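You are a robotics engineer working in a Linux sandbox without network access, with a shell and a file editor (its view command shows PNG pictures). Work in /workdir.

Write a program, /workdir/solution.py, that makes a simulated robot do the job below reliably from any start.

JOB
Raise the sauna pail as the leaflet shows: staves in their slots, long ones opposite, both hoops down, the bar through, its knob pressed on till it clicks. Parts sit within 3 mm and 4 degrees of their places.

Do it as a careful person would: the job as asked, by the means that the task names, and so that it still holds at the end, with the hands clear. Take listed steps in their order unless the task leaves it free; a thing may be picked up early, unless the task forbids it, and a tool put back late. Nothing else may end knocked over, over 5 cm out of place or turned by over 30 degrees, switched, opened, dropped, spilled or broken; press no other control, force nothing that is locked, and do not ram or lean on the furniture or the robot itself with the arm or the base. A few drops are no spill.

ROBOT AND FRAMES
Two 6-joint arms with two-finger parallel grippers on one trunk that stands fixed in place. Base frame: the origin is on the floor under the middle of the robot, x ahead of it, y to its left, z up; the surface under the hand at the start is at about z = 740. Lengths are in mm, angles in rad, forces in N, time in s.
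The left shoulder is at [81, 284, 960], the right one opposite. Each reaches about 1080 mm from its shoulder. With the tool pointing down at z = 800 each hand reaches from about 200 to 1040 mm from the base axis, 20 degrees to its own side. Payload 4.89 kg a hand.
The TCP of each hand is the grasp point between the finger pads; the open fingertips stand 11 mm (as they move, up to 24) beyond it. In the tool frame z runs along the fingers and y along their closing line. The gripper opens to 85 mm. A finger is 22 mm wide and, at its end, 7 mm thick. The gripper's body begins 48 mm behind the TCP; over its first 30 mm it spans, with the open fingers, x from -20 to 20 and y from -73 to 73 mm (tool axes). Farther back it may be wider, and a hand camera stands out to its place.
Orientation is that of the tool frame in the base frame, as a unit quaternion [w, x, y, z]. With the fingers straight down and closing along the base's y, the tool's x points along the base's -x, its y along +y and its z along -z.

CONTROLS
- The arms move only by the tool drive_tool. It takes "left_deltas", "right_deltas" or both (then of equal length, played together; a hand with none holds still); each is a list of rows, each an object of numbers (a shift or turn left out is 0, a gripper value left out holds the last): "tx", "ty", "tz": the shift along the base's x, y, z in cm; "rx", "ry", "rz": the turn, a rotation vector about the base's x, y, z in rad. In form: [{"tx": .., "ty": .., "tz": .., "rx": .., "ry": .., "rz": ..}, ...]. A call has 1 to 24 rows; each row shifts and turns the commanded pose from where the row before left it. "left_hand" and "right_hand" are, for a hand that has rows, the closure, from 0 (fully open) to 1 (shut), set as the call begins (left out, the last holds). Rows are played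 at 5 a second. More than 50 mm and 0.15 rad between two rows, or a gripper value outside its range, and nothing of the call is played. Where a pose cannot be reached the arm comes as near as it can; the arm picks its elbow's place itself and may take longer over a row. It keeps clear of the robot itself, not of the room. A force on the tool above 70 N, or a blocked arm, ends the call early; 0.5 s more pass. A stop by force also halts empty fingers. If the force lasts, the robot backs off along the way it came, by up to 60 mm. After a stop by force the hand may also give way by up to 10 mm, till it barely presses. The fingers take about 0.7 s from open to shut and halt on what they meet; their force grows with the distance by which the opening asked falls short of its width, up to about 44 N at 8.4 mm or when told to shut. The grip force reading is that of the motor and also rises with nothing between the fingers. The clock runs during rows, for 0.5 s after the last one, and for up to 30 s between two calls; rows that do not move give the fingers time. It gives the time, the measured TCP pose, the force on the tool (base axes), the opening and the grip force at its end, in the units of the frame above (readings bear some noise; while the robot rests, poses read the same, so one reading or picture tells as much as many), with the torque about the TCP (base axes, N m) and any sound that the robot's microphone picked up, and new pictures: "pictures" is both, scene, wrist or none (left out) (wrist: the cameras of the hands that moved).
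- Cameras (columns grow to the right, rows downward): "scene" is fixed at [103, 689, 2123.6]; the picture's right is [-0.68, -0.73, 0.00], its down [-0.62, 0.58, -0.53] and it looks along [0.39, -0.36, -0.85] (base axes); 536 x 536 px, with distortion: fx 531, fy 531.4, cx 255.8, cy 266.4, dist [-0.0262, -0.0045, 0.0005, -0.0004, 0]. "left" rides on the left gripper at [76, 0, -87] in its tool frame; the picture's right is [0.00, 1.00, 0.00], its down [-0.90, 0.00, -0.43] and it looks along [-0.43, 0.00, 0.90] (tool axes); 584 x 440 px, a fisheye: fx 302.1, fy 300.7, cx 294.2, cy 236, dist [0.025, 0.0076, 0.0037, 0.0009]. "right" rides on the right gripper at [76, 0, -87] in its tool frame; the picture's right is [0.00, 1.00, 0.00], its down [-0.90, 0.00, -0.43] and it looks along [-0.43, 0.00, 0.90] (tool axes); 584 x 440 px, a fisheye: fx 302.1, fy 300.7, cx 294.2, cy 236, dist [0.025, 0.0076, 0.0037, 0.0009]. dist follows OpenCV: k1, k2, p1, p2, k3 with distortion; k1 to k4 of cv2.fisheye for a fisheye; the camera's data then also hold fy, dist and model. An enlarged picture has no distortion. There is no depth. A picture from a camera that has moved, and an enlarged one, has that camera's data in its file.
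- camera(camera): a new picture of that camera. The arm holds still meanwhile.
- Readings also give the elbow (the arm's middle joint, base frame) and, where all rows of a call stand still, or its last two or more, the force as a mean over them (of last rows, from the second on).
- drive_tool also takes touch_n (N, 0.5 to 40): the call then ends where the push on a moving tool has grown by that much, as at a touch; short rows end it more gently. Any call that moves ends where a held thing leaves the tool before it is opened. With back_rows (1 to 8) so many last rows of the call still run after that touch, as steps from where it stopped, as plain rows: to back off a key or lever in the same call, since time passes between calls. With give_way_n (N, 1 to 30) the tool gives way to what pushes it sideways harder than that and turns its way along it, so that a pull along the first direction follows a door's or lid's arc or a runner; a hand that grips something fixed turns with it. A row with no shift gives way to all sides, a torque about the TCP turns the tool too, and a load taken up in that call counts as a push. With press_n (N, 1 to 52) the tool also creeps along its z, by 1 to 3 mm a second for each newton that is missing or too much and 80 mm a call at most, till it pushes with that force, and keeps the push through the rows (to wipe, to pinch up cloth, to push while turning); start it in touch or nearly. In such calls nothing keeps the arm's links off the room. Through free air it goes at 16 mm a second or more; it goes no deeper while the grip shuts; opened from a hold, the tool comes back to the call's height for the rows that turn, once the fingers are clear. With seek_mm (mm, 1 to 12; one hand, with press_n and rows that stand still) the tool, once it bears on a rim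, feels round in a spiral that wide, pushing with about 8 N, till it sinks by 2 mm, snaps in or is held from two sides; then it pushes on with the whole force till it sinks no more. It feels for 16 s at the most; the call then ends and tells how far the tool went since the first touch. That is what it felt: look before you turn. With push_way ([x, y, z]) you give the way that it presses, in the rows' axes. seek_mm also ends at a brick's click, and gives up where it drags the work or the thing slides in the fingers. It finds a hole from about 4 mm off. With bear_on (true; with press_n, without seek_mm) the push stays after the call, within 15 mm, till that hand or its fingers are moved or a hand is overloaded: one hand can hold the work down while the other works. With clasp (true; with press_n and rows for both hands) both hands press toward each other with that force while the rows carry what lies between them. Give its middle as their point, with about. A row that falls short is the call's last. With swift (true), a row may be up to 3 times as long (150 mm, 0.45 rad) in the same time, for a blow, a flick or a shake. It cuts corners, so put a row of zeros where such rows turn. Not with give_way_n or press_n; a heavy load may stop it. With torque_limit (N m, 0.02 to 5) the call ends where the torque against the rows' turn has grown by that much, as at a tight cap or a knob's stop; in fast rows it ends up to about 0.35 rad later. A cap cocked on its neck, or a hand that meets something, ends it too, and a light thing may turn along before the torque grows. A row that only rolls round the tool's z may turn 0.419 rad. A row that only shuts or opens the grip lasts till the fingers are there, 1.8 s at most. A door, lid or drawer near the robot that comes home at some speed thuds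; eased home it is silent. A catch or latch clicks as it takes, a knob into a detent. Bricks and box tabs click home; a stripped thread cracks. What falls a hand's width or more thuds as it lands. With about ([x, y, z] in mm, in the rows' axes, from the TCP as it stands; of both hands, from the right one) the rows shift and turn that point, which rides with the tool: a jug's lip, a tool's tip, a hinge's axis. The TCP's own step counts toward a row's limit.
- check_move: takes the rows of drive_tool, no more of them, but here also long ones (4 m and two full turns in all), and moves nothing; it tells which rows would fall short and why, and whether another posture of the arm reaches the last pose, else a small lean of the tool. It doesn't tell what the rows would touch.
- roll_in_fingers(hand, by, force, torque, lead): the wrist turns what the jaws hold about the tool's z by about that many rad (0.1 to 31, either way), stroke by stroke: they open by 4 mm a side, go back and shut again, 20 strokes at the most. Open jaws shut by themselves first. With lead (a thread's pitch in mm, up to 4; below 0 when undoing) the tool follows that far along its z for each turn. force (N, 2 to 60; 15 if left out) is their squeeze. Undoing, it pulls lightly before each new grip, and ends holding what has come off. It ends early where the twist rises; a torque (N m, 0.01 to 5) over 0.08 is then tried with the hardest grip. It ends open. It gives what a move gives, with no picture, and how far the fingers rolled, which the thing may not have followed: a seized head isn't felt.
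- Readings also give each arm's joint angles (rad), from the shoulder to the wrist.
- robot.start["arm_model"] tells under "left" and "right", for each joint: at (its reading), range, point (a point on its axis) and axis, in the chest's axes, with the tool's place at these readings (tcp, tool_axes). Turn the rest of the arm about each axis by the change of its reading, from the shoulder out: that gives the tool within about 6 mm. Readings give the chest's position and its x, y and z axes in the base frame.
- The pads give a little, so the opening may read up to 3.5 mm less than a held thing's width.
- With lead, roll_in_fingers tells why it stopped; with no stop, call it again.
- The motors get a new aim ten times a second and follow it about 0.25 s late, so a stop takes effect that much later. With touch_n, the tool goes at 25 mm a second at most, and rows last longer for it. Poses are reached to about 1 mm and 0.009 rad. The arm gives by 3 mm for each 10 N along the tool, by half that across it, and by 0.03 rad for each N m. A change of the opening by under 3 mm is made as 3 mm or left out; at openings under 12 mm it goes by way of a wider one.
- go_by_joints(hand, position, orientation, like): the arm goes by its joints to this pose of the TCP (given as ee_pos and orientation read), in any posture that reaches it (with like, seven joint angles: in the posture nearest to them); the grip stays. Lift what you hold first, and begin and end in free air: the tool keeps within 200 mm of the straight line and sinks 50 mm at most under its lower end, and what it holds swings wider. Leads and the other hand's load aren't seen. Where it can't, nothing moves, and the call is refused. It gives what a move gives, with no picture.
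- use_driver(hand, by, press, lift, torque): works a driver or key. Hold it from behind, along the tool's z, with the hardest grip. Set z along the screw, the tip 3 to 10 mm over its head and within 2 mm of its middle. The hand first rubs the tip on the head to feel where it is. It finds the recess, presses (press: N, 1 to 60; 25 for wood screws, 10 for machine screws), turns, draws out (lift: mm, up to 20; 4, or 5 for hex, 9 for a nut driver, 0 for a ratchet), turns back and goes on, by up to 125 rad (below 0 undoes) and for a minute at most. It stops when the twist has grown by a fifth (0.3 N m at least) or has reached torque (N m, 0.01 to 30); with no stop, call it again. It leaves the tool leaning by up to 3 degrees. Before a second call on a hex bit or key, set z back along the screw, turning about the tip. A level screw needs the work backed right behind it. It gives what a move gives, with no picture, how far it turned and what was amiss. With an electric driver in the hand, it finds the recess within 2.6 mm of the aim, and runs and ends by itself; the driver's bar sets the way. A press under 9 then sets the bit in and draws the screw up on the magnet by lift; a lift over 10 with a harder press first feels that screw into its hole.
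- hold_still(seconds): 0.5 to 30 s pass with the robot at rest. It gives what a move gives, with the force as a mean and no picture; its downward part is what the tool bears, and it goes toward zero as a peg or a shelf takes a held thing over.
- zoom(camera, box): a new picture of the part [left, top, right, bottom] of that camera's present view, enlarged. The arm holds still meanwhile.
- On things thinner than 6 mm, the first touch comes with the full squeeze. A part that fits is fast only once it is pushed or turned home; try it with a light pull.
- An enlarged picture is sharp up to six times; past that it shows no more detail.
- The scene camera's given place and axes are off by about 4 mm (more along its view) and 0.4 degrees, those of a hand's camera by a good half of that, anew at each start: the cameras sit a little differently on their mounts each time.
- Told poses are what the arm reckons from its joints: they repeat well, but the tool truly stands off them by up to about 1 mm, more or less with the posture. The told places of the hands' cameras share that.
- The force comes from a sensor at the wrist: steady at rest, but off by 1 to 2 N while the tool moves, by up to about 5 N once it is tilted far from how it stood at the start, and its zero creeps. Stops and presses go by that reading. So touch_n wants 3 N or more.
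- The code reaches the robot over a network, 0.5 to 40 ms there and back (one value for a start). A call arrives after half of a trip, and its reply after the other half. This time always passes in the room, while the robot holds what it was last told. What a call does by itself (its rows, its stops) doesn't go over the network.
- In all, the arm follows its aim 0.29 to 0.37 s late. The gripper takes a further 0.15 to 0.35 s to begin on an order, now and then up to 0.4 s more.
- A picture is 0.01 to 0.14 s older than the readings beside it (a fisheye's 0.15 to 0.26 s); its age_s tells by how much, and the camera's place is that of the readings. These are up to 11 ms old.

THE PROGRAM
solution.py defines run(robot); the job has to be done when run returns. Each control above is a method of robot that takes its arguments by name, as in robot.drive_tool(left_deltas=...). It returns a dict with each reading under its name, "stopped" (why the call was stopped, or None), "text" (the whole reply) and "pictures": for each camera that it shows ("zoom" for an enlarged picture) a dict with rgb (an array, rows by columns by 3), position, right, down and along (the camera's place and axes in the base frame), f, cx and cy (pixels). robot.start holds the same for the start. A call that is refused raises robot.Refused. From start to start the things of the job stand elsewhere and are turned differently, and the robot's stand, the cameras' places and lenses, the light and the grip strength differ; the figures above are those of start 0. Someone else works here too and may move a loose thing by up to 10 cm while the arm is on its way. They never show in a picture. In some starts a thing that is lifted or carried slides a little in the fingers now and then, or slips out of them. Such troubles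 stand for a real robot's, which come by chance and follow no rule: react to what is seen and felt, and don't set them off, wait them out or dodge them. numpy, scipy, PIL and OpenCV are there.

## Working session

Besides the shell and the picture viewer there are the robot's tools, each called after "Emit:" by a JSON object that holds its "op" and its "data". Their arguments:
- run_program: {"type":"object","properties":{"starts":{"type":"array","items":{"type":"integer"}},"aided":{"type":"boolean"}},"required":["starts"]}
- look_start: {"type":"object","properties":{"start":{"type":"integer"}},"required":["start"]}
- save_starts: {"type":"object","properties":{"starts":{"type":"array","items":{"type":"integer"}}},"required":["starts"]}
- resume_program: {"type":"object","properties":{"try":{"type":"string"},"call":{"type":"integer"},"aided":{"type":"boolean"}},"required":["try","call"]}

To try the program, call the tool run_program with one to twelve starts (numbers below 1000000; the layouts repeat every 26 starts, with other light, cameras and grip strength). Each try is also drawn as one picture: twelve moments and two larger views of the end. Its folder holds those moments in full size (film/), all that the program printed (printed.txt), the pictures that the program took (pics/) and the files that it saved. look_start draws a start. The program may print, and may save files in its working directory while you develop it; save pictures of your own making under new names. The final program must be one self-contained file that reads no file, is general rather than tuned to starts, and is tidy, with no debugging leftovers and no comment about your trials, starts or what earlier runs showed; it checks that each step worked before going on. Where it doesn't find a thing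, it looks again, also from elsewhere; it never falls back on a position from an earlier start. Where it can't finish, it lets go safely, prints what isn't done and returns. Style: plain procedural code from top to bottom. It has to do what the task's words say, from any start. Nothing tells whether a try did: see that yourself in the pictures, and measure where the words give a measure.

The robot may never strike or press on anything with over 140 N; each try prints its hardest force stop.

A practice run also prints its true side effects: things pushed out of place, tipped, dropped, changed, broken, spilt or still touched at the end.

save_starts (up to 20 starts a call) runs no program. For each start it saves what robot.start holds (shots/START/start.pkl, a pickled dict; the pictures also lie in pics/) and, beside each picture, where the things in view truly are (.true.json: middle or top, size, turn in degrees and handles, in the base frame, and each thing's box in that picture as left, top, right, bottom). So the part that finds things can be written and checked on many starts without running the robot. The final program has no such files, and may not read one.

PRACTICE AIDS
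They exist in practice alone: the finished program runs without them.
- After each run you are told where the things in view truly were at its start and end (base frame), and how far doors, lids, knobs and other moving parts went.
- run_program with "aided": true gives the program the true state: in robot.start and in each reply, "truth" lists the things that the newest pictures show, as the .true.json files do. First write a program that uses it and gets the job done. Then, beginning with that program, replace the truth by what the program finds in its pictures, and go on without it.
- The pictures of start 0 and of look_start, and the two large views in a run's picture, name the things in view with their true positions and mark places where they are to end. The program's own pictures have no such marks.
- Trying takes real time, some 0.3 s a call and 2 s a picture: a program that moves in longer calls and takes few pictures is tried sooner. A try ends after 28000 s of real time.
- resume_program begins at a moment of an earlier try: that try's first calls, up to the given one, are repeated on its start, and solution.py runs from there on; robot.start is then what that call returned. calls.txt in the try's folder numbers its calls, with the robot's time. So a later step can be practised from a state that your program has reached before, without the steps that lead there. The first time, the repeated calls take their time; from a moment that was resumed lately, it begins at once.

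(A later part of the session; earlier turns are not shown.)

```bash
cd /workdir; ls dev; cat dev/build.sh; cat dev/p6_things.py; wc -l dev/p*.py solution.py
```

```text
base.py
build.sh
e1.py
e10.py
e2.py
e3.py
e4.py
e5.py
e6.py
e7.py
e8.py
e9.json
e9.py
ed.py
ends.py
env.py
final.py
kin.py
lg.sh
load.py
mont.py
mv0.py
p0_head.py
p10_run.py
p1_kin.py
p2_move.py
p3_cam.py
p4_fit.py
p5_find.py
p6_things.py
p7_plan.py
p8_stave.py
p9_rest.py
p_dev.py
picks.py
resume_head.py
seats.py
st.py
sv.py
t_base.py
t_find.py
t_hand.py
t_pick.py
t_survey.py
t_things.py
vis.py
#!/bin/bash
# build.sh [extra part]  -> development solution.py
cd /workdir/dev
cat p0_head.py p_dev.py p1_kin.py p2_move.py p3_cam.py p4_fit.py p5_find.py p6_things.py p7_plan.py p8_stave.py p9_rest.py p10_run.py $1 > ../solution.py
python3 -m py_compile ../solution.py
# ---------------------------------------------------------------- finding the other things
EDGE_DATA = ("points", "tangents", "normals", "shares")


def round_corners(profile):
    return np.concatenate([radius * heading(np.arange(16) * np.pi / 8) + z * EZ for radius, z in profile])


def rims(circles, count):
    """A model of circular edges, each given by radius, height and the ways its wall and its flat face look."""
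    out = heading(np.arange(count) * 2 * np.pi / count)
    points = np.concatenate([radius * out + z * EZ for radius, z, _, _ in circles])
    normals = np.concatenate([np.stack([wall * out, 0 * out + flat * EZ], 1) for _, _, wall, flat in circles])
    return {"planes": [], "corners": points, "points": points, "normals": normals, "shares": np.ones(len(points)),
            "tangents": np.tile(np.cross(EZ, out), (len(circles), 1))}


def hoop_model(inner, outer, height):
    return rims([(inner, 0, -1, -1), (inner, height, -1, 1), (outer, 0, 1, -1), (outer, height, 1, 1)], 72)


def slot_model():
    points, tangents = slot_edges([np.eye(4)])
    return {"planes": [], "corners": points, "points": points, "tangents": tangents,
            "shares": np.full(len(points), 2.0), "normals": np.stack([np.cross(EZ, tangents), 0 * tangents + EZ], 1)}


def bar_model():
    shaft = [(BAR_RADIUS, 0), (BAR_RADIUS, BAR_LENGTH - 2), (BAR_RADIUS - 2, BAR_LENGTH)]
    head = [(HEAD_RADIUS - 3, 0), (HEAD_RADIUS, -3), (HEAD_RADIUS, 3 - HEAD_LENGTH), (HEAD_RADIUS - 3, -HEAD_LENGTH)]
    return solid([round_corners(shaft), round_corners(head)], 5.0)


def knob_model():
    body = round_corners([(KNOB_RADIUS, 0), (KNOB_RADIUS, KNOB_LENGTH - 3), (KNOB_RADIUS - 3, KNOB_LENGTH)])
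    return joined([(solid([body], 3.0), np.eye(4)), (rims([(MOUTH_RADIUS, 0, -1, -1)], 16), np.eye(4))])


def far_end(model, z):
    """The model with only its edges beyond z, and turning about its origin when it is fitted."""
    return {**model, **{key: model[key][model["points"][:, 2] > z] for key in EDGE_DATA}, "pivot": np.zeros(3)}


MODELS = {"bar": bar_model(), "knob": knob_model(), **{name: hoop_model(*size) for name, size in HOOP_SIZES.items()}}
PARTS = {**STAVES, **MODELS}
TIP = far_end(MODELS["bar"], BAR_LENGTH - 65)
BORE = rims([(HOLE_RADIUS, -7, -1, -1), (HOLE_RADIUS, 3.8, -1, 1)], 16), pose_of(HOLE_HEIGHT * EZ, axes_from(EX, EY))
EAR = far_end(joined([(STAVES["long"], np.eye(4)), BORE]), HOLE_HEIGHT - 25)
SLOT = slot_model()
STANDING = {kind: far_end(STAVES[kind], 4) for kind in STAVES}
WALL_PROFILE = [(LOWER_RADIUS - 1.5, 0), (LOWER_RADIUS - 1.5, STEP), (UPPER_RADIUS - 3, TOP["short"])]
WALL = solid([round_corners(WALL_PROFILE)], 50.0)
MAP_STEP = 2.0


def middle_of(kind):
    corners = PARTS[kind]["corners"]
    return (corners.min(0) + corners.max(0)) / 2


def surroundings(kind, T, margin):
    """Points all round a part at pose T, to enlarge a picture to."""
    corners = PARTS[kind]["corners"]
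    return (apply(T, corners)[:, None] + margin * np.vstack([np.eye(3), -np.eye(3)])).reshape(-1, 3)


def dark_wood(rgb):
    red, green = rgb[..., 0].astype(np.float32), rgb[..., 1]
    return np.clip((red - 1.15 * green - 2) / 12, 0, 1) * np.clip((185 - red) / 30, 0, 1) * (green < 0.6 * red + 6)


def light_wood(rgb):
    return np.clip((wood_tint(rgb) - 0.2) / 0.1, 0, 1) * np.clip((rgb[..., 0] - np.float32(150)) / 25, 0, 1)


def bench_top(rgb):
    return np.clip((rgb[..., 1] - np.float32(1.02) * np.maximum(rgb[..., 0], rgb[..., 2] * np.float32(0.95))) / 3, 0, 1)


def paper(rgb):
    return ((warmth(rgb) < 0.22) & (rgb.min(-1) > 135)).astype(np.float32)


def holes(rgb):
    red = rgb[..., 0].astype(np.float32)
    wood = cv2.morphologyEx(red, cv2.MORPH_CLOSE, np.ones((21, 21)))
    return np.clip(2.5 * (wood - red) / (wood + 20) - 0.7, 0, 1)


def mosaic(views, feature, points, least=1):
    """The mean of a feature over the views that show each of the points, as if there were at least so many."""
    total, count = np.zeros((2,) + points.shape[:-1], np.float32)
    for view in views:
        uv = project(view, points)
        seen = in_sight(view, points, uv)
        total += seen * sample(feature(view["rgb"]).astype(np.float32), uv)
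        count += seen
    return total / np.maximum(count, least)


def matches(values, points, wanted, unwanted, angles, most):
    """The best places, as score and pose, for a pattern: values high at the wanted spots, low at the unwanted."""
    half = int(length(np.vstack([wanted, unwanted])).max() / MAP_STEP) + 2
    best, turn = np.full(values.shape, -1, np.float32), np.zeros(values.shape)
    for angle in angles:
        kernel = np.zeros((2 * half + 1,) * 2, np.float32)
        for spots, weight in ((wanted, 1), (unwanted, -1)):
            spots = np.asarray(spots)[:, :2] @ rotation(angle * EZ)[:2, :2].T
            np.add.at(kernel, cells(spots / MAP_STEP + half, len(kernel)), weight / len(spots))
        scores = cv2.filter2D(values, -1, cv2.GaussianBlur(kernel, (0, 0), 0.6), borderType=cv2.BORDER_CONSTANT)
        turn, best = np.where(scores > best, angle, turn), np.maximum(scores, best)
    found = []
    for _ in range(most):
        spot = np.unravel_index(best.argmax(), best.shape)
        found.append((float(best[spot]), pose_of(points[spot], rotation(turn[spot] * EZ))))
        best[length(points - points[spot]) < max(30, half * MAP_STEP)] = -1
    return found


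def level_spots(xs, ys):
    return np.stack(grid(xs, ys, [0]), -1)


def circle(*radii):
    return np.concatenate([radius * heading(np.arange(96) * np.pi / 48) for radius in radii])


def area(centre, half, z):
    return level_grid(centre[:2] - half, centre[:2] + half, z, MAP_STEP)


def find_fixed(views):
    """Enters the bench's outline and what stands fast on it: base, cleats and racks."""
    base, half = world["base"], np.array([460, 760])
    centre = base[:3, 3] + 90 * EX
    points = area(centre, half, TABLE)
    green = cv2.morphologyEx((mosaic(views, bench_top, points) > 0.5).astype(np.uint8), cv2.MORPH_OPEN, np.ones((9, 9)))
    labels, sizes = cv2.connectedComponentsWithStats(green)[1:3]
    world["bench"] = cv2.convexHull(points[(green > 0) & (sizes[labels, 4] > 3000)][:, :2].astype(np.float32))

    fixed = [box(base @ turned(k * np.pi / 12 * EZ), (-BASE_RADIUS, -13, -40), (BASE_RADIUS, 13, 0)) for k in range(12)]
    cleat = level_spots([102, 106, 110], np.arange(-18, 19, 4)) - 12 * EZ
    frames = [base @ turned(k * PITCH * EZ) for k in range(SLOTS)]
    wood = mosaic(views, light_wood, apply(np.array(frames), cleat)).mean(1)
    fixed += [box(T, (90, -23, -40), (115, 23, -12)) for T in frames[wood.reshape(4, -1).sum(0).argmax()::4]]

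    points = area(centre, half, TABLE + RACK_HEIGHT)
    middles = level_spots([-30, 30], [-99, -33, 33, 99])
    slots = np.concatenate([level_spots([-1, 1], [-7, 0, 7]) + middle for middle in middles])
    beside = np.concatenate([slots + way for way in (10 * EX, -10 * EX, 22 * EY, -22 * EY)])
    racks = matches(mosaic(views, holes, points), points, slots, beside, np.arange(90) * np.pi / 90, 2)
    world["racks"], top, pitches = [], level_spots(np.arange(-42, 43, 7), np.arange(-122, 123, 7)), np.arange(-2, 3)
    for places in (T @ shift(y=66 * pitches) for score, T in racks if score > 0.25):
        bare = mosaic(views, bench_top, apply(places, top)).mean(1) + 0.01 * np.abs(pitches)
        world["racks"].append(box(places[bare.argmin()], (-51, -131, -40), (51, 131, 0)))
    world["fixed"] = fixed + world["racks"]
    trace("fixed", [round(s, 2) for s, R in racks], [R[:3, 3] - base[:3, 3] for R, _ in world["racks"]])  #DEV


def find_easel(views):
    """Enters the easel that bears the leaflet, by the sheet's lower edge."""
    points, along = area(world["base"][:3, 3] + 90 * EX, np.array([460, 760]), TABLE), np.arange(-200, 201, 10)
    score, T = matches(mosaic(views, paper, points), points, level_spots([3, 7, 14, 25], along),
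                       np.vstack([level_spots([-3, -8], along), level_spots([3, 7, 14], [-228, -222, 222, 228])]),
                       np.radians(np.arange(-40, 41, 1.0)), 1)[0]
    if score > 0.3:
        world["sheet"] = T
        world["easel"] = [box(T @ turned(np.pi / 6 * EY), (0, -216, -20), (100, 216, 302)),
                          box(T, (110, -216, 0), (300, 216, 180))]
    trace("easel", round(score, 2), T[:3, 3] - world["base"][:3, 3], T[1, 0])  #DEV


def easel_moved(views):
    """Whether the views show the leaflet in front of its place or beside it."""
    along = np.arange(-320, 321, 4)
    beside = along[np.abs(along) > 230]
    spots = np.vstack([level_spots(np.arange(-100, -7, 4), along), level_spots([3, 5, 7, 9], beside)])
    seen = mosaic(views, lambda rgb: paper(rgb) * (rgb[..., 0] < 252), apply(world["sheet"], spots), 2)
    return (seen > 0.9).sum() > 12


def level_guesses(name, views, centre, half):
    """Poses in which a hoop, the bar or the knob may lie level in this area."""
    if name in HOOP_SIZES:
        inner, outer, height = HOOP_SIZES[name]
        points = area(centre, half, TABLE + 0.7 * height)
        ring, beside = circle((inner + outer) / 2), circle(inner - 11, outer + 11)
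        found = matches(mosaic(views, dark_wood, points), points, ring, beside, [0], 2)
        return [shift(z=-0.7 * height) @ T for score, T in found if score > 0.15]
    if name == "bar":
        points, along = area(centre, half, TABLE + 18), np.arange(-80, 101, 4)
        wanted = np.vstack([level_spots(along, [-3, 3]), level_spots([-97, -94, -91], np.arange(-9, 10, 2))])
        unwanted = np.vstack([level_spots(along, [-13, 13]), level_spots([-110, 109], np.arange(-9, 10, 1.5))])
        found = matches(mosaic(views, dark_wood, points), points, wanted, unwanted, np.arange(120) * np.pi / 60, 2)
        return [T @ pose_of([-85, 0, z], axes_from(EX, EY)) for score, T in found for z in (3, -8) if score > 0.25]
    found = []
    for level in (TABLE, TABLE + RACK_HEIGHT):
        points = area(centre, half, level + 14)
        found += matches(mosaic(views, dark_wood, points), points, circle(4, 8, 10), circle(21, 25), [0], 5)
    if "bar" in world["things"]:
        found = [(score, T) for score, T in found if depth_in(MODELS["bar"], world["things"]["bar"], T[:3, 3]) < -12]
    least = max([0.3] + [score - 0.15 for score, _ in found])
    attitudes = [np.eye(3), np.diag([1.0, -1, -1])] + [axes_from(way, EZ) for way in heading(np.arange(12) * np.pi / 6)]
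    return [pose_of(T[:3, 3] + ((KNOB_LENGTH / 2 if R[2, 2] else KNOB_RADIUS) - 14) * EZ, R) @ shift(z=-KNOB_LENGTH / 2)
            for score, T in found for R in attitudes if score > least]


def fallen_guesses(name, views, centre, radius):
    """Poses, at any height and slant, in which a hoop or the bar follows what the views agree on as dark wood."""
    step, chance = 5.0, np.random.default_rng(0)
    points = np.stack([level_grid(centre[:2] - radius - 40, centre[:2] + radius + 40, z, step)
                       for z in np.arange(TABLE, TABLE + 270, step)], 2)
    dark = mosaic(views, dark_wood, points, 2) ** 2
    dark = np.pad(gaussian_filter(dark, 0.8) - gaussian_filter(dark, (3, 3, 0.8)), 1)
    if name == "bar":
        spine, attitudes = np.linspace(3 - HEAD_LENGTH, BAR_LENGTH - 3, 24)[:, None] * EZ, ATTITUDES
    else:
        spine, attitudes = circle(HOOP_SIZES[name][0] + 2)[::4] + middle_of(name), ATTITUDES[ATTITUDES[:, 2, 2] > 0]

    def scores(poses):
        index = np.rint((apply(poses, spine) - points[0, 0, 0]) / step).astype(int) + 1
        return dark.ravel()[np.ravel_multi_index(np.moveaxis(index, -1, 0), dark.shape, mode="clip")].mean(-1)

    seeds = points.reshape(-1, 3)[np.argsort(-dark[1:-1, 1:-1, 1:-1], axis=None)[:1500]]
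    found = []
    for seed in chance.choice(seeds, 60):
        R = rotation(chance.normal(0, 0.1, 3)) @ chance.choice(attitudes, 2500)
        poses = pose_of(seed - (R @ chance.choice(spine, 2500)[..., None])[..., 0], R)
        for spread in (5, 4, 3, 2, 1):
            best = poses[scores(poses).argmax()] @ pose_of(middle_of(name))
            x = spread * chance.normal(0, [1, 1, 1, 0.012, 0.012, 0.012], (250, 6)) * (np.arange(250) > 0)[:, None]
            poses = best @ pose_of(x[:, :3], rotation(x[:, 3:])) @ pose_of(-middle_of(name))
        found.append((scores(poses).max(), poses[scores(poses).argmax()]))
    guesses = []
    for _, T in sorted(found, key=lambda guess: -guess[0]):
        if all(length((T - other)[:3, 3]) > 8 for other in guesses):
            guesses.append(T)
    if name == "bar":
        guesses = [T @ turned(angle * EX, middle_of(name)) for T in guesses for angle in (0, np.pi)]
    return guesses[:8]


def find_thing(name, views, guesses):
    """Grade and pose of a hoop, the bar or the knob as the views show it near one of the guesses."""
    model, fits = MODELS[name], [(0.0, 0.0, None)]
    staves = world["staves"] + in_slots()
    spread = (6, 6, 6, 0.04, 0.04, 0.001) if name in HOOP_SIZES else (6, 6, 6, 0.15, 0.15, 0.001)
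    for T in guesses:
        covers = [(STAVES[stave["kind"]], stave["pose"]) for stave in staves
                  if length((stave["pose"] - T)[:3, 3]) < (150 if name == "knob" else 300)]
        T, grade = fit_model(model, T, showing(views, apply(T, model["corners"])), (5, 3, 1.8, 1.2), 0, spread, covers)
        afloat = abs(apply(T, model["corners"])[:, 2].min() - TABLE) * (name != "bar")
        fits.append((grade - 0.01 * min(afloat, 12), grade, T))
    _, grade, T = max(fits, key=lambda fit: fit[0])
    trace("thing", name, round(grade, 2), None if T is None else (T[:3, 3], T[:3, 2]), np.sort([f[1] for f in fits])[::-1][:4], views[0].get("n"))  #DEV
    return grade, T
   116 dev/p0_head.py
    56 dev/p10_run.py
   194 dev/p1_kin.py
   184 dev/p2_move.py
   116 dev/p3_cam.py
   127 dev/p4_fit.py
   436 dev/p5_find.py
   256 dev/p6_things.py
   313 dev/p7_plan.py
   683 dev/p8_stave.py
   550 dev/p9_rest.py
    16 dev/p_dev.py
    21 dev/picks.py
  2982 solution.py
  6050 total
```

```bash
cd /workdir; cat dev/p3_cam.py; cat dev/t_survey.py dev/env.py dev/load.py; head -c 3000 runs/033_start122/log.txt; ls runs/033_start122 | head -80
```

```text
# ---------------------------------------------------------------- cameras
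def make_view(picture, camera):
    """A picture with its camera's pose as told; the mount's error is added by camera_pose."""
    axes = np.stack([picture["right"], picture["down"], picture["along"]], -1)
    return {"rgb": np.asarray(picture["rgb"]), "camera": camera,
            "told": pose_of(picture["position"], Rotation.from_matrix(axes).as_matrix()),
            "focal": np.array([picture["f"], picture.get("fy", picture["f"])]),
            "centre": np.array([picture["cx"], picture["cy"]]),
            "model": picture.get("model"), "dist": picture.get("dist")}


def camera_pose(view):
    return view["told"] @ world["mount"].get(view["camera"], np.eye(4))


def to_pixels(view, d):
    """Pixels of points given in the camera's own axes."""
    if view["model"] == "fisheye":
        r = np.hypot(d[..., 0], d[..., 1]) + 1e-9
        t = np.arctan2(r, d[..., 2])
        bent = t * np.polyval(np.append(view["dist"][::-1], 1), t * t)
        xy = d[..., :2] * (bent / r)[..., None]
    else:
        xy = d[..., :2] / np.maximum(d[..., 2:], 1e-3)
        if view["model"]:
            r2 = np.minimum((xy * xy).sum(-1, keepdims=True), 2)
            xy = xy * (1 + view["dist"][0] * r2 + view["dist"][1] * r2 * r2)
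    return xy * view["focal"] + view["centre"]


def project(view, points):
    T = camera_pose(view)
    return to_pixels(view, (points - T[:3, 3]) @ T[:3, :3])


def in_picture(view, uv, margin=2):
    height, width = view["rgb"].shape[:2]
    return ((uv[..., 0] > margin) & (uv[..., 0] < width - 1 - margin)
            & (uv[..., 1] > margin) & (uv[..., 1] < height - 1 - margin))


def sample(image, uv, border=cv2.BORDER_REPLICATE):
    """The image's values at the pixels uv, of any shape."""
    flat = np.clip(uv, -9, 9999).reshape(-1, 2).astype(np.float32)
    padded = np.zeros((len(flat) // 1024 + 1, 1024, 2), np.float32)
    padded.reshape(-1, 2)[:len(flat)] = flat
    values = cv2.remap(image, padded, None, cv2.INTER_LINEAR, borderMode=border)
    return values.reshape((-1,) + image.shape[2:])[:len(flat)].reshape(uv.shape[:-1] + image.shape[2:])


def level_grid(low, high, z, step):
    """Points of a level plane; rows run along x and columns along y."""
    x, y = np.meshgrid(np.arange(low[0], high[0], step), np.arange(low[1], high[1], step), indexing="ij")
    return np.stack([x, y, np.full_like(x, z, dtype=float)], -1)


def arm_depths(view):
    """For each pixel of the view, how far off the robot's own arms cover it, in steps of 4 mm up to 255."""
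    depths = np.full(view["rgb"].shape[:2], 255, np.uint8)
    balls = [carried_balls(arms[hand]["pose"], hand_balls(arms[hand]["width"])) for hand in HANDS]
    balls += [link_balls(forward(hand, arms[hand]["q"])[1])[0] for hand in HANDS if hand != view["camera"]]
    balls = carried_balls(invert(camera_pose(view)), np.concatenate(balls))
    balls = balls[balls[:, 2] > np.maximum(balls[:, 3] + 12, 0.25 * length(balls[:, :3]))]
    for ball in balls[np.argsort(-length(balls[:, :3]))]:
        rim = ball[:3] + (ball[3] + 1) * heading(np.arange(12) * np.pi / 6) @ axes_from(ball[:3], EY).T
        corners = np.clip(to_pixels(view, rim), -4000, 4000).astype(np.int32)
        cv2.fillConvexPoly(depths, corners, int(min(255, length(ball[:3]) / 4)))
    return depths


def in_sight(view, points, uv, margin=2):
    """Which points, seen at the pixels uv, lie in the picture with no arm in front of them."""
    far = np.minimum(length(points - camera_pose(view)[:3, 3]) / 4 + 1.5, 254)
    return in_picture(view, uv, margin) & (sample(view["arms at"], uv) > far)


def take_view(robot, hand, points=None):
    """A picture of the hand's camera, enlarged to the points if there are any."""
    if points is None:
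        view = make_view(robot.camera(camera=hand)["pictures"][hand], hand)
    else:
        lens = arms[hand]["lens"]
        uv = to_pixels(lens, apply(invert(arms[hand]["pose"] @ CAMERA), points))
        size = np.array(lens["rgb"].shape[1::-1])
        low = np.clip(uv.min(0) - 3, 0, size - 40)
        high = np.clip(uv.max(0) + 3, low + 39, size)
        view = make_view(robot.zoom(camera=hand, box=[int(v) for v in (*low, *high)])["pictures"]["zoom"], hand)
    view["arms at"] = arm_depths(view)
    trace_view(view)  #DEV
    return view


def around(centre, radius):
    """Points on a level circle, to enlarge a picture to."""
    return centre + radius * heading(np.linspace(0, 2 * np.pi, 8, endpoint=False))


def look_pose(hand, target, eye, start=None, other_q=None):
    """A tool pose that has the camera near eye and the target in view, clear of the open fingers."""
    start = posture(hand) if start is None else start
    nearer = unit((arms[hand]["root"] - eye) * [1, 1, 0])
    spin, above, back = grid(np.arange(16) * np.pi / 8, [0.2, 0.34, 0.48], [0, 35, 70, 110, 160, 220, 300])
    eyes = eye + back[:, None] * nearer
    sight = apply(pose_of(0 * EX, CAMERA[:3, :3]), np.stack([0 * above, -np.sin(above), np.cos(above)], -1))
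    R = axes_from(target - eyes, EX) @ rotation(spin[:, None] * EZ) @ np.swapaxes(axes_from(sight, EY), 1, 2)
    T = pose_of(eyes - R @ CAMERA[:3, 3], R)
    q = inverse(hand, T)
    cost = np.where(within_limits(q), joint_cost(q, start) + back / 30 + 2 * np.abs(above - 0.34), np.inf)
    boxes = obstacles()
    for k in np.argsort(cost)[:80]:
        if (np.isfinite(cost[k]) and room_gap(hand, q[k], boxes, OPEN)[0] > 15
                and (other_q is None or arm_gap(hand, q[k], other_q).min() > 55)):
            return T[k]
    return None


exec(open('/workdir/dev/env.py').read())
VERB[0]=False
for a in sys.argv[1:]:
    d='/workdir/runs/'+a; s=int(a.split('start')[1]); t0=time.time()
    f=sorted(glob.glob(d+'/state_*.pkl'))[0]; load_state(d,int(f[-8:-4])); world.update(easel=[],bumps=[],fixed=[],things={},staves=[])
    V=load_views(d,range(13,37)); b=world['base'][:3,3]; P=[]
    for k,(x,y) in enumerate(((-90, -160), (190, -160), (190, 160), (-90, 160))):
        for j,h in enumerate(HANDS): P.append((b+[x,320*SIDE[h]+y,-10],215,V[6*k+j:6*k+6:2]))
    survey=lambda r,rows:P
    world['fitted']=list(MODELS)
    take_stock(None)
    tr=truth(s); ok=lambda x,t: length(stave_centre(x)-t['centre'])<12 and (x['kind']=='long')==(t['size'][2]>150)
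    print(s,[R[:2,3]-b[:2] for R,_ in world['racks']],'miss',[(t['centre'],t['size'][2]) for t in tr if not any(ok(x,t) for x in world['staves'])],
      'extra',[(x['kind'],stave_centre(x).round(),round(x['grade'],2)) for x in world['staves'] if not any(ok(x,t) for t in tr)],round(time.time()-t0),flush=True)
for f in ('p0_head','p1_kin','p2_move','p3_cam','p4_fit','load'): exec(open(f'/workdir/dev/{f}.py').read())
import os,time
for f in ('p5_find','p6_things','p7_plan','p8_stave','p9_rest'):
    if os.path.exists(f'/workdir/dev/{f}.py'): exec(open(f'/workdir/dev/{f}.py').read())
VERB=[True]
def trace(*a):
    if VERB[0]: print(*a)
world['mount']={}
for h in HANDS: arms[h]={'root':np.array([60,420*SIDE[h],960.]),'load':np.zeros((0,4)),'width':85.}
import glob, pickle, json, sys
sys.path.insert(0,'/workdir/dev')
from mont import mont
np.set_printoptions(precision=2, suppress=True, linewidth=220)
def load_view(f):
    v=pickle.load(open(f,'rb')); v['rgb']=cv2.imdecode(v['rgb'],1); 
    if 'hidden' in v:
        a=dict(arms); arms.update({h:dict(arms[h],**v['arms'][h]) for h in HANDS}); v['arms at']=arm_depths(v); arms.update(a)
    else: v['arms at']=cv2.imdecode(v['arms at'],0)
    v['hidden']=(v['arms at']<255).astype(np.uint8); return v
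def load_views(d,idx=None):
    fs=sorted(glob.glob(d+'/views_*.pkl'))
    return [load_view(f) for f in (fs if idx is None else [d+'/views_%03d.pkl'%i for i in idx])]
def truth(s):
    T={}
    for c in ('scene','left','right'):
        for t in json.load(open(f'/workdir/shots/{s%26}/pics/000_{c}.true.json'))['things']: T[tuple(t['centre'])]=t
    return list(T.values())
def shown(v,mask=True):
    im=v['rgb'][:,:,::-1].copy()
    if mask: cv2.drawContours(im,cv2.findContours(v['hidden'],cv2.RETR_LIST,cv2.CHAIN_APPROX_SIMPLE)[0],-1,(255,0,255),1)
    return im
SV=[0,1,2,4,7,9,14,15,19,23]
def load_run(s,calib=True):
    d=f'/workdir/runs/010_start{s}'; w,tags=pickle.load(open(d+'/world.pkl','rb')); V=load_views(d)
    world.clear(); world.update(w); world['mount']={}
    if calib and os.path.exists(d+'/calib.pkl'): world.update(pickle.load(open(d+'/calib.pkl','rb')))
    return V,tags
def ortho(V,low,high,z,step,T=None,best=False):
    P=level_grid(low,high,z,step)
    if T is not None: P=apply(T,P.reshape(-1,3)).reshape(P.shape)
    acc=np.zeros(P.shape,np.float32); W=np.zeros(P.shape[:2],np.float32)
    for v in V:
        uv=project(v,P); c=camera_pose(v); ok=in_picture(v,uv)&(sample(v['hidden'],uv)==0)&((P-c[:3,3])@c[:3,2]>30)
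        w=ok*(unit(c[:3,3]-P)[...,2]**(200 if best else 4)+1e-30)
        acc+=w[...,None]*sample(v['rgb'],uv); W+=w
    return (acc/(W[...,None]+1e-37))[::-1,::-1,::-1].astype(np.uint8).copy()
def ticks(im,low,high,step,every=20):
    for x in range(int(np.ceil(low[0]/every))*every,int(high[0]),every):
        r=im.shape[0]-1-int(round((x-low[0])/step)); cv2.putText(im,str(x),(0,r+4),0,.35,(255,255,255))
        for y in range(int(np.ceil(low[1]/every))*every,int(high[1]),every):
            c=im.shape[1]-1-int(round((y-low[1])/step)); cv2.circle(im,(c,r),1,(255,255,0),-1); cv2.putText(im,str(y),(c-10,10),0,.35,(255,255,255))
    return im
def draw(im,v,model,T,col,cre=0):
    p,t,w,rim=visible_edges(model,T,camera_pose(v)[:3,3],cre)
    for a,b in zip(project(v,p-2*t),project(v,p+2*t)): cv2.line(im,tuple(np.clip(a*16,-1e5,1e5).astype(int)),tuple(np.clip(b*16,-1e5,1e5).astype(int)),col,1,cv2.LINE_AA,4)
def tiles(V,tags):
    G={}
    for v,g in zip(V,tags):
        if g[0]=='survey': G.setdefault(g[1:3],(g[3],[]))[1].append(v)
    return list(G.values())
def crop(v,c,items,r=80,size=380,cre=1):
    u=project(v,c); k=size/(2*r*scale_of(v,c)); w=dict(v)
    w['focal']=v['focal']*k; w['centre']=(v['centre']-u)*k+size/2
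    im=cv2.warpAffine(v['rgb'][:,:,::-1],np.array([[k,0,size/2-k*u[0]],[0,k,size/2-k*u[1]]]),(size,size),flags=cv2.INTER_CUBIC)
    for m,T,col in items: draw(im,w,m,T,col,cre)
    return im
def load_state(d,n=None):
    fs=sorted(glob.glob(d+'/state_*.pkl')); f=fs[-1] if n is None else d+'/state_%04d.pkl'%n
    w,a,nv=pickle.load(open(f,'rb')); world.clear(); world.update(w); arms.update(a); return nv
[  17.9|  21|   2] slots left 0.58 [710.83   1.63 763.6 ] 0.1162350620936126
[  17.9|  21|   2] slots left 0.84 [708.67  -0.57 762.63] 0.1760622362378776
[  17.9|  21|   2] slots left 0.6 [709.56   1.74 763.47] 0.1303630665107531
[  17.9|  21|   2] slots left 0.61 [711.    -1.6  763.39] 0.14049812087945163
[  17.9|  21|   2] slots left 0.96 [708.12  -0.92 763.71] 0.1917550929585041
[  17.9|  21|   2] slots left 0.62 [712.04  -0.75 763.65] 0.1433441565731518
[  17.9|  21|   2] mount left [0.76 1.01 0.24] [-0.92  0.94  4.2 ] [710.14  -0.12 763.65] [-0.18  0.32 -2.58] rms 0.289516468502198
[  17.9|  21|   2] slots left 0.58 [710.18  -0.13 763.71] 0.11857086724360996
[  17.9|  21|   2] slots left 0.84 [710.15  -0.47 763.87] 0.17610294761459075
[  17.9|  21|   2] slots left 0.6 [710.33   0.05 763.58] 0.12950383280548672
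[  17.9|  21|   2] slots left 0.62 [710.26   0.1  763.5 ] 0.14007334008476435
[  17.9|  21|   2] slots left 0.95 [709.84  -0.08 763.47] 0.19082803849162452
[  17.9|  21|   2] slots left 0.6 [710.26  -0.16 763.77] 0.13255345326022816
[  17.9|  21|   2] mount left [0.73 1.04 0.25] [-0.82  1.01  4.26] [710.14  -0.13 763.64] [-0.13  0.32  0.42] rms 0.2873212409407654
[  39.6|  46|   3] slots right 0.59 [708.83  -1.06 762.66] 0.12962713980486937
[  39.6|  46|   3] slots right 0.88 [709.91   1.4  762.94] 0.18008579020157556
[  39.6|  46|   3] slots right 0.59 [708.3    0.24 763.01] 0.1397648486742879
[  39.6|  46|   3] slots right 0.7 [711.73  -0.07 763.17] 0.16552799631651147
[  39.6|  46|   3] slots right 0.87 [710.47   1.62 763.94] 0.192603288591813
[  39.6|  46|   3] slots right 0.53 [711.02  -1.35 762.93] 0.10411058528689589
[  39.6|  46|   3] mount right [-1.36 -0.13 -0.66] [ 1.8  -0.39  0.73] [710.02  -0.02 763.53] [0.33 0.34 0.34] rms 0.23599061411006866
[  39.6|  46|   3] slots right 0.59 [710.13  -0.1  763.23] 0.12732979250144608
[  39.6|  46|   3] slots right 0.85 [709.9   -0.22 763.65] 0.16853347994641174
[  39.6|  46|   3] slots right 0.6 [709.93   0.03 763.58] 0.1424095850128274
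[  39.6|  46|   3] slots right 0.7 [710.14   0.15 763.74] 0.16397623129158412
[  39.6|  46|   3] slots right 0.87 [710.14  -0.01 763.41] 0.1925116347038437
[  39.6|  46|   3] slots right 0.52 [710.16   0.05 763.51] 0.09312933418237727
[  39.6|  46|   3] mount right [-1.35 -0.07 -0.65] [ 1.99 -0.42  0.72] [710.03  -0.02 763.53] [0.3  0.43 0.3 ] rms 0.23150107803720224
[  69.3| 100|   9] fixed [0.95, 0.78] [array([  74.  , -290.  ,  -21.59]), array([ 74.  , 290.  , -21.59])]
[  69.3| 105|  11] easel 0.48 [204.    10.   -23.59] 0.0
[  69.3| 569| 106] survey 8 views 13 [('s', 813.0, 182.0, 768.0, 0.78), ('s', 656.0, 162.0, 746.0, 0.77), ('s', 610.0, 135.0, 746.0, 0.76), ('s', 708.0, 498.0, 747.0, 0.72), ('l', 728.0, 550.0, 747.0, 0.72), ('s', 859.0, 24.0, 755.0, 0.7), ('s', 942.0, 327.0, 748.0, 0.66), ('s', 919.0, 397.0, 749.0, 0.6)]
[  69.3| 571| 108] thing bar 0.71 (array([534.71,  99.1 , 758.19]), array([ 0.01, -1.  ,  0.03])) [0.71 0.59 0.37 0.32] 13
[ calls.txt
film
film.png
log.txt
pics
printed.txt
solution.py
state_0061.pkl
state_0099.pkl
views_001.pkl
views_002.pkl
views_003.pkl
views_004.pkl
views_005.pkl
views_006.pkl
views_007.pkl
views_008.pkl
views_009.pkl
views_010.pkl
views_011.pkl
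views_012.pkl
views_013.pkl
views_014.pkl
views_015.pkl
views_016.pkl
views_017.pkl
views_018.pkl
views_019.pkl
views_020.pkl
views_021.pkl
views_022.pkl
views_023.pkl
views_024.pkl
views_025.pkl
views_026.pkl
views_027.pkl
views_028.pkl
views_029.pkl
views_030.pkl
views_031.pkl
views_032.pkl
views_033.pkl
views_034.pkl
views_035.pkl
views_036.pkl
views_037.pkl
views_038.pkl
views_039.pkl
views_040.pkl
views_041.pkl
views_042.pkl
views_043.pkl
views_044.pkl
views_045.pkl
views_046.pkl
views_047.pkl
views_048.pkl
views_049.pkl
views_050.pkl
views_051.pkl
views_052.pkl
views_053.pkl
views_054.pkl
views_055.pkl
views_056.pkl
views_057.pkl
views_058.pkl
views_059.pkl
views_060.pkl
views_061.pkl
views_062.pkl
views_063.pkl
views_064.pkl
views_065.pkl
views_066.pkl
views_067.pkl
views_068.pkl
views_069.pkl
views_070.pkl
views_071.pkl
```

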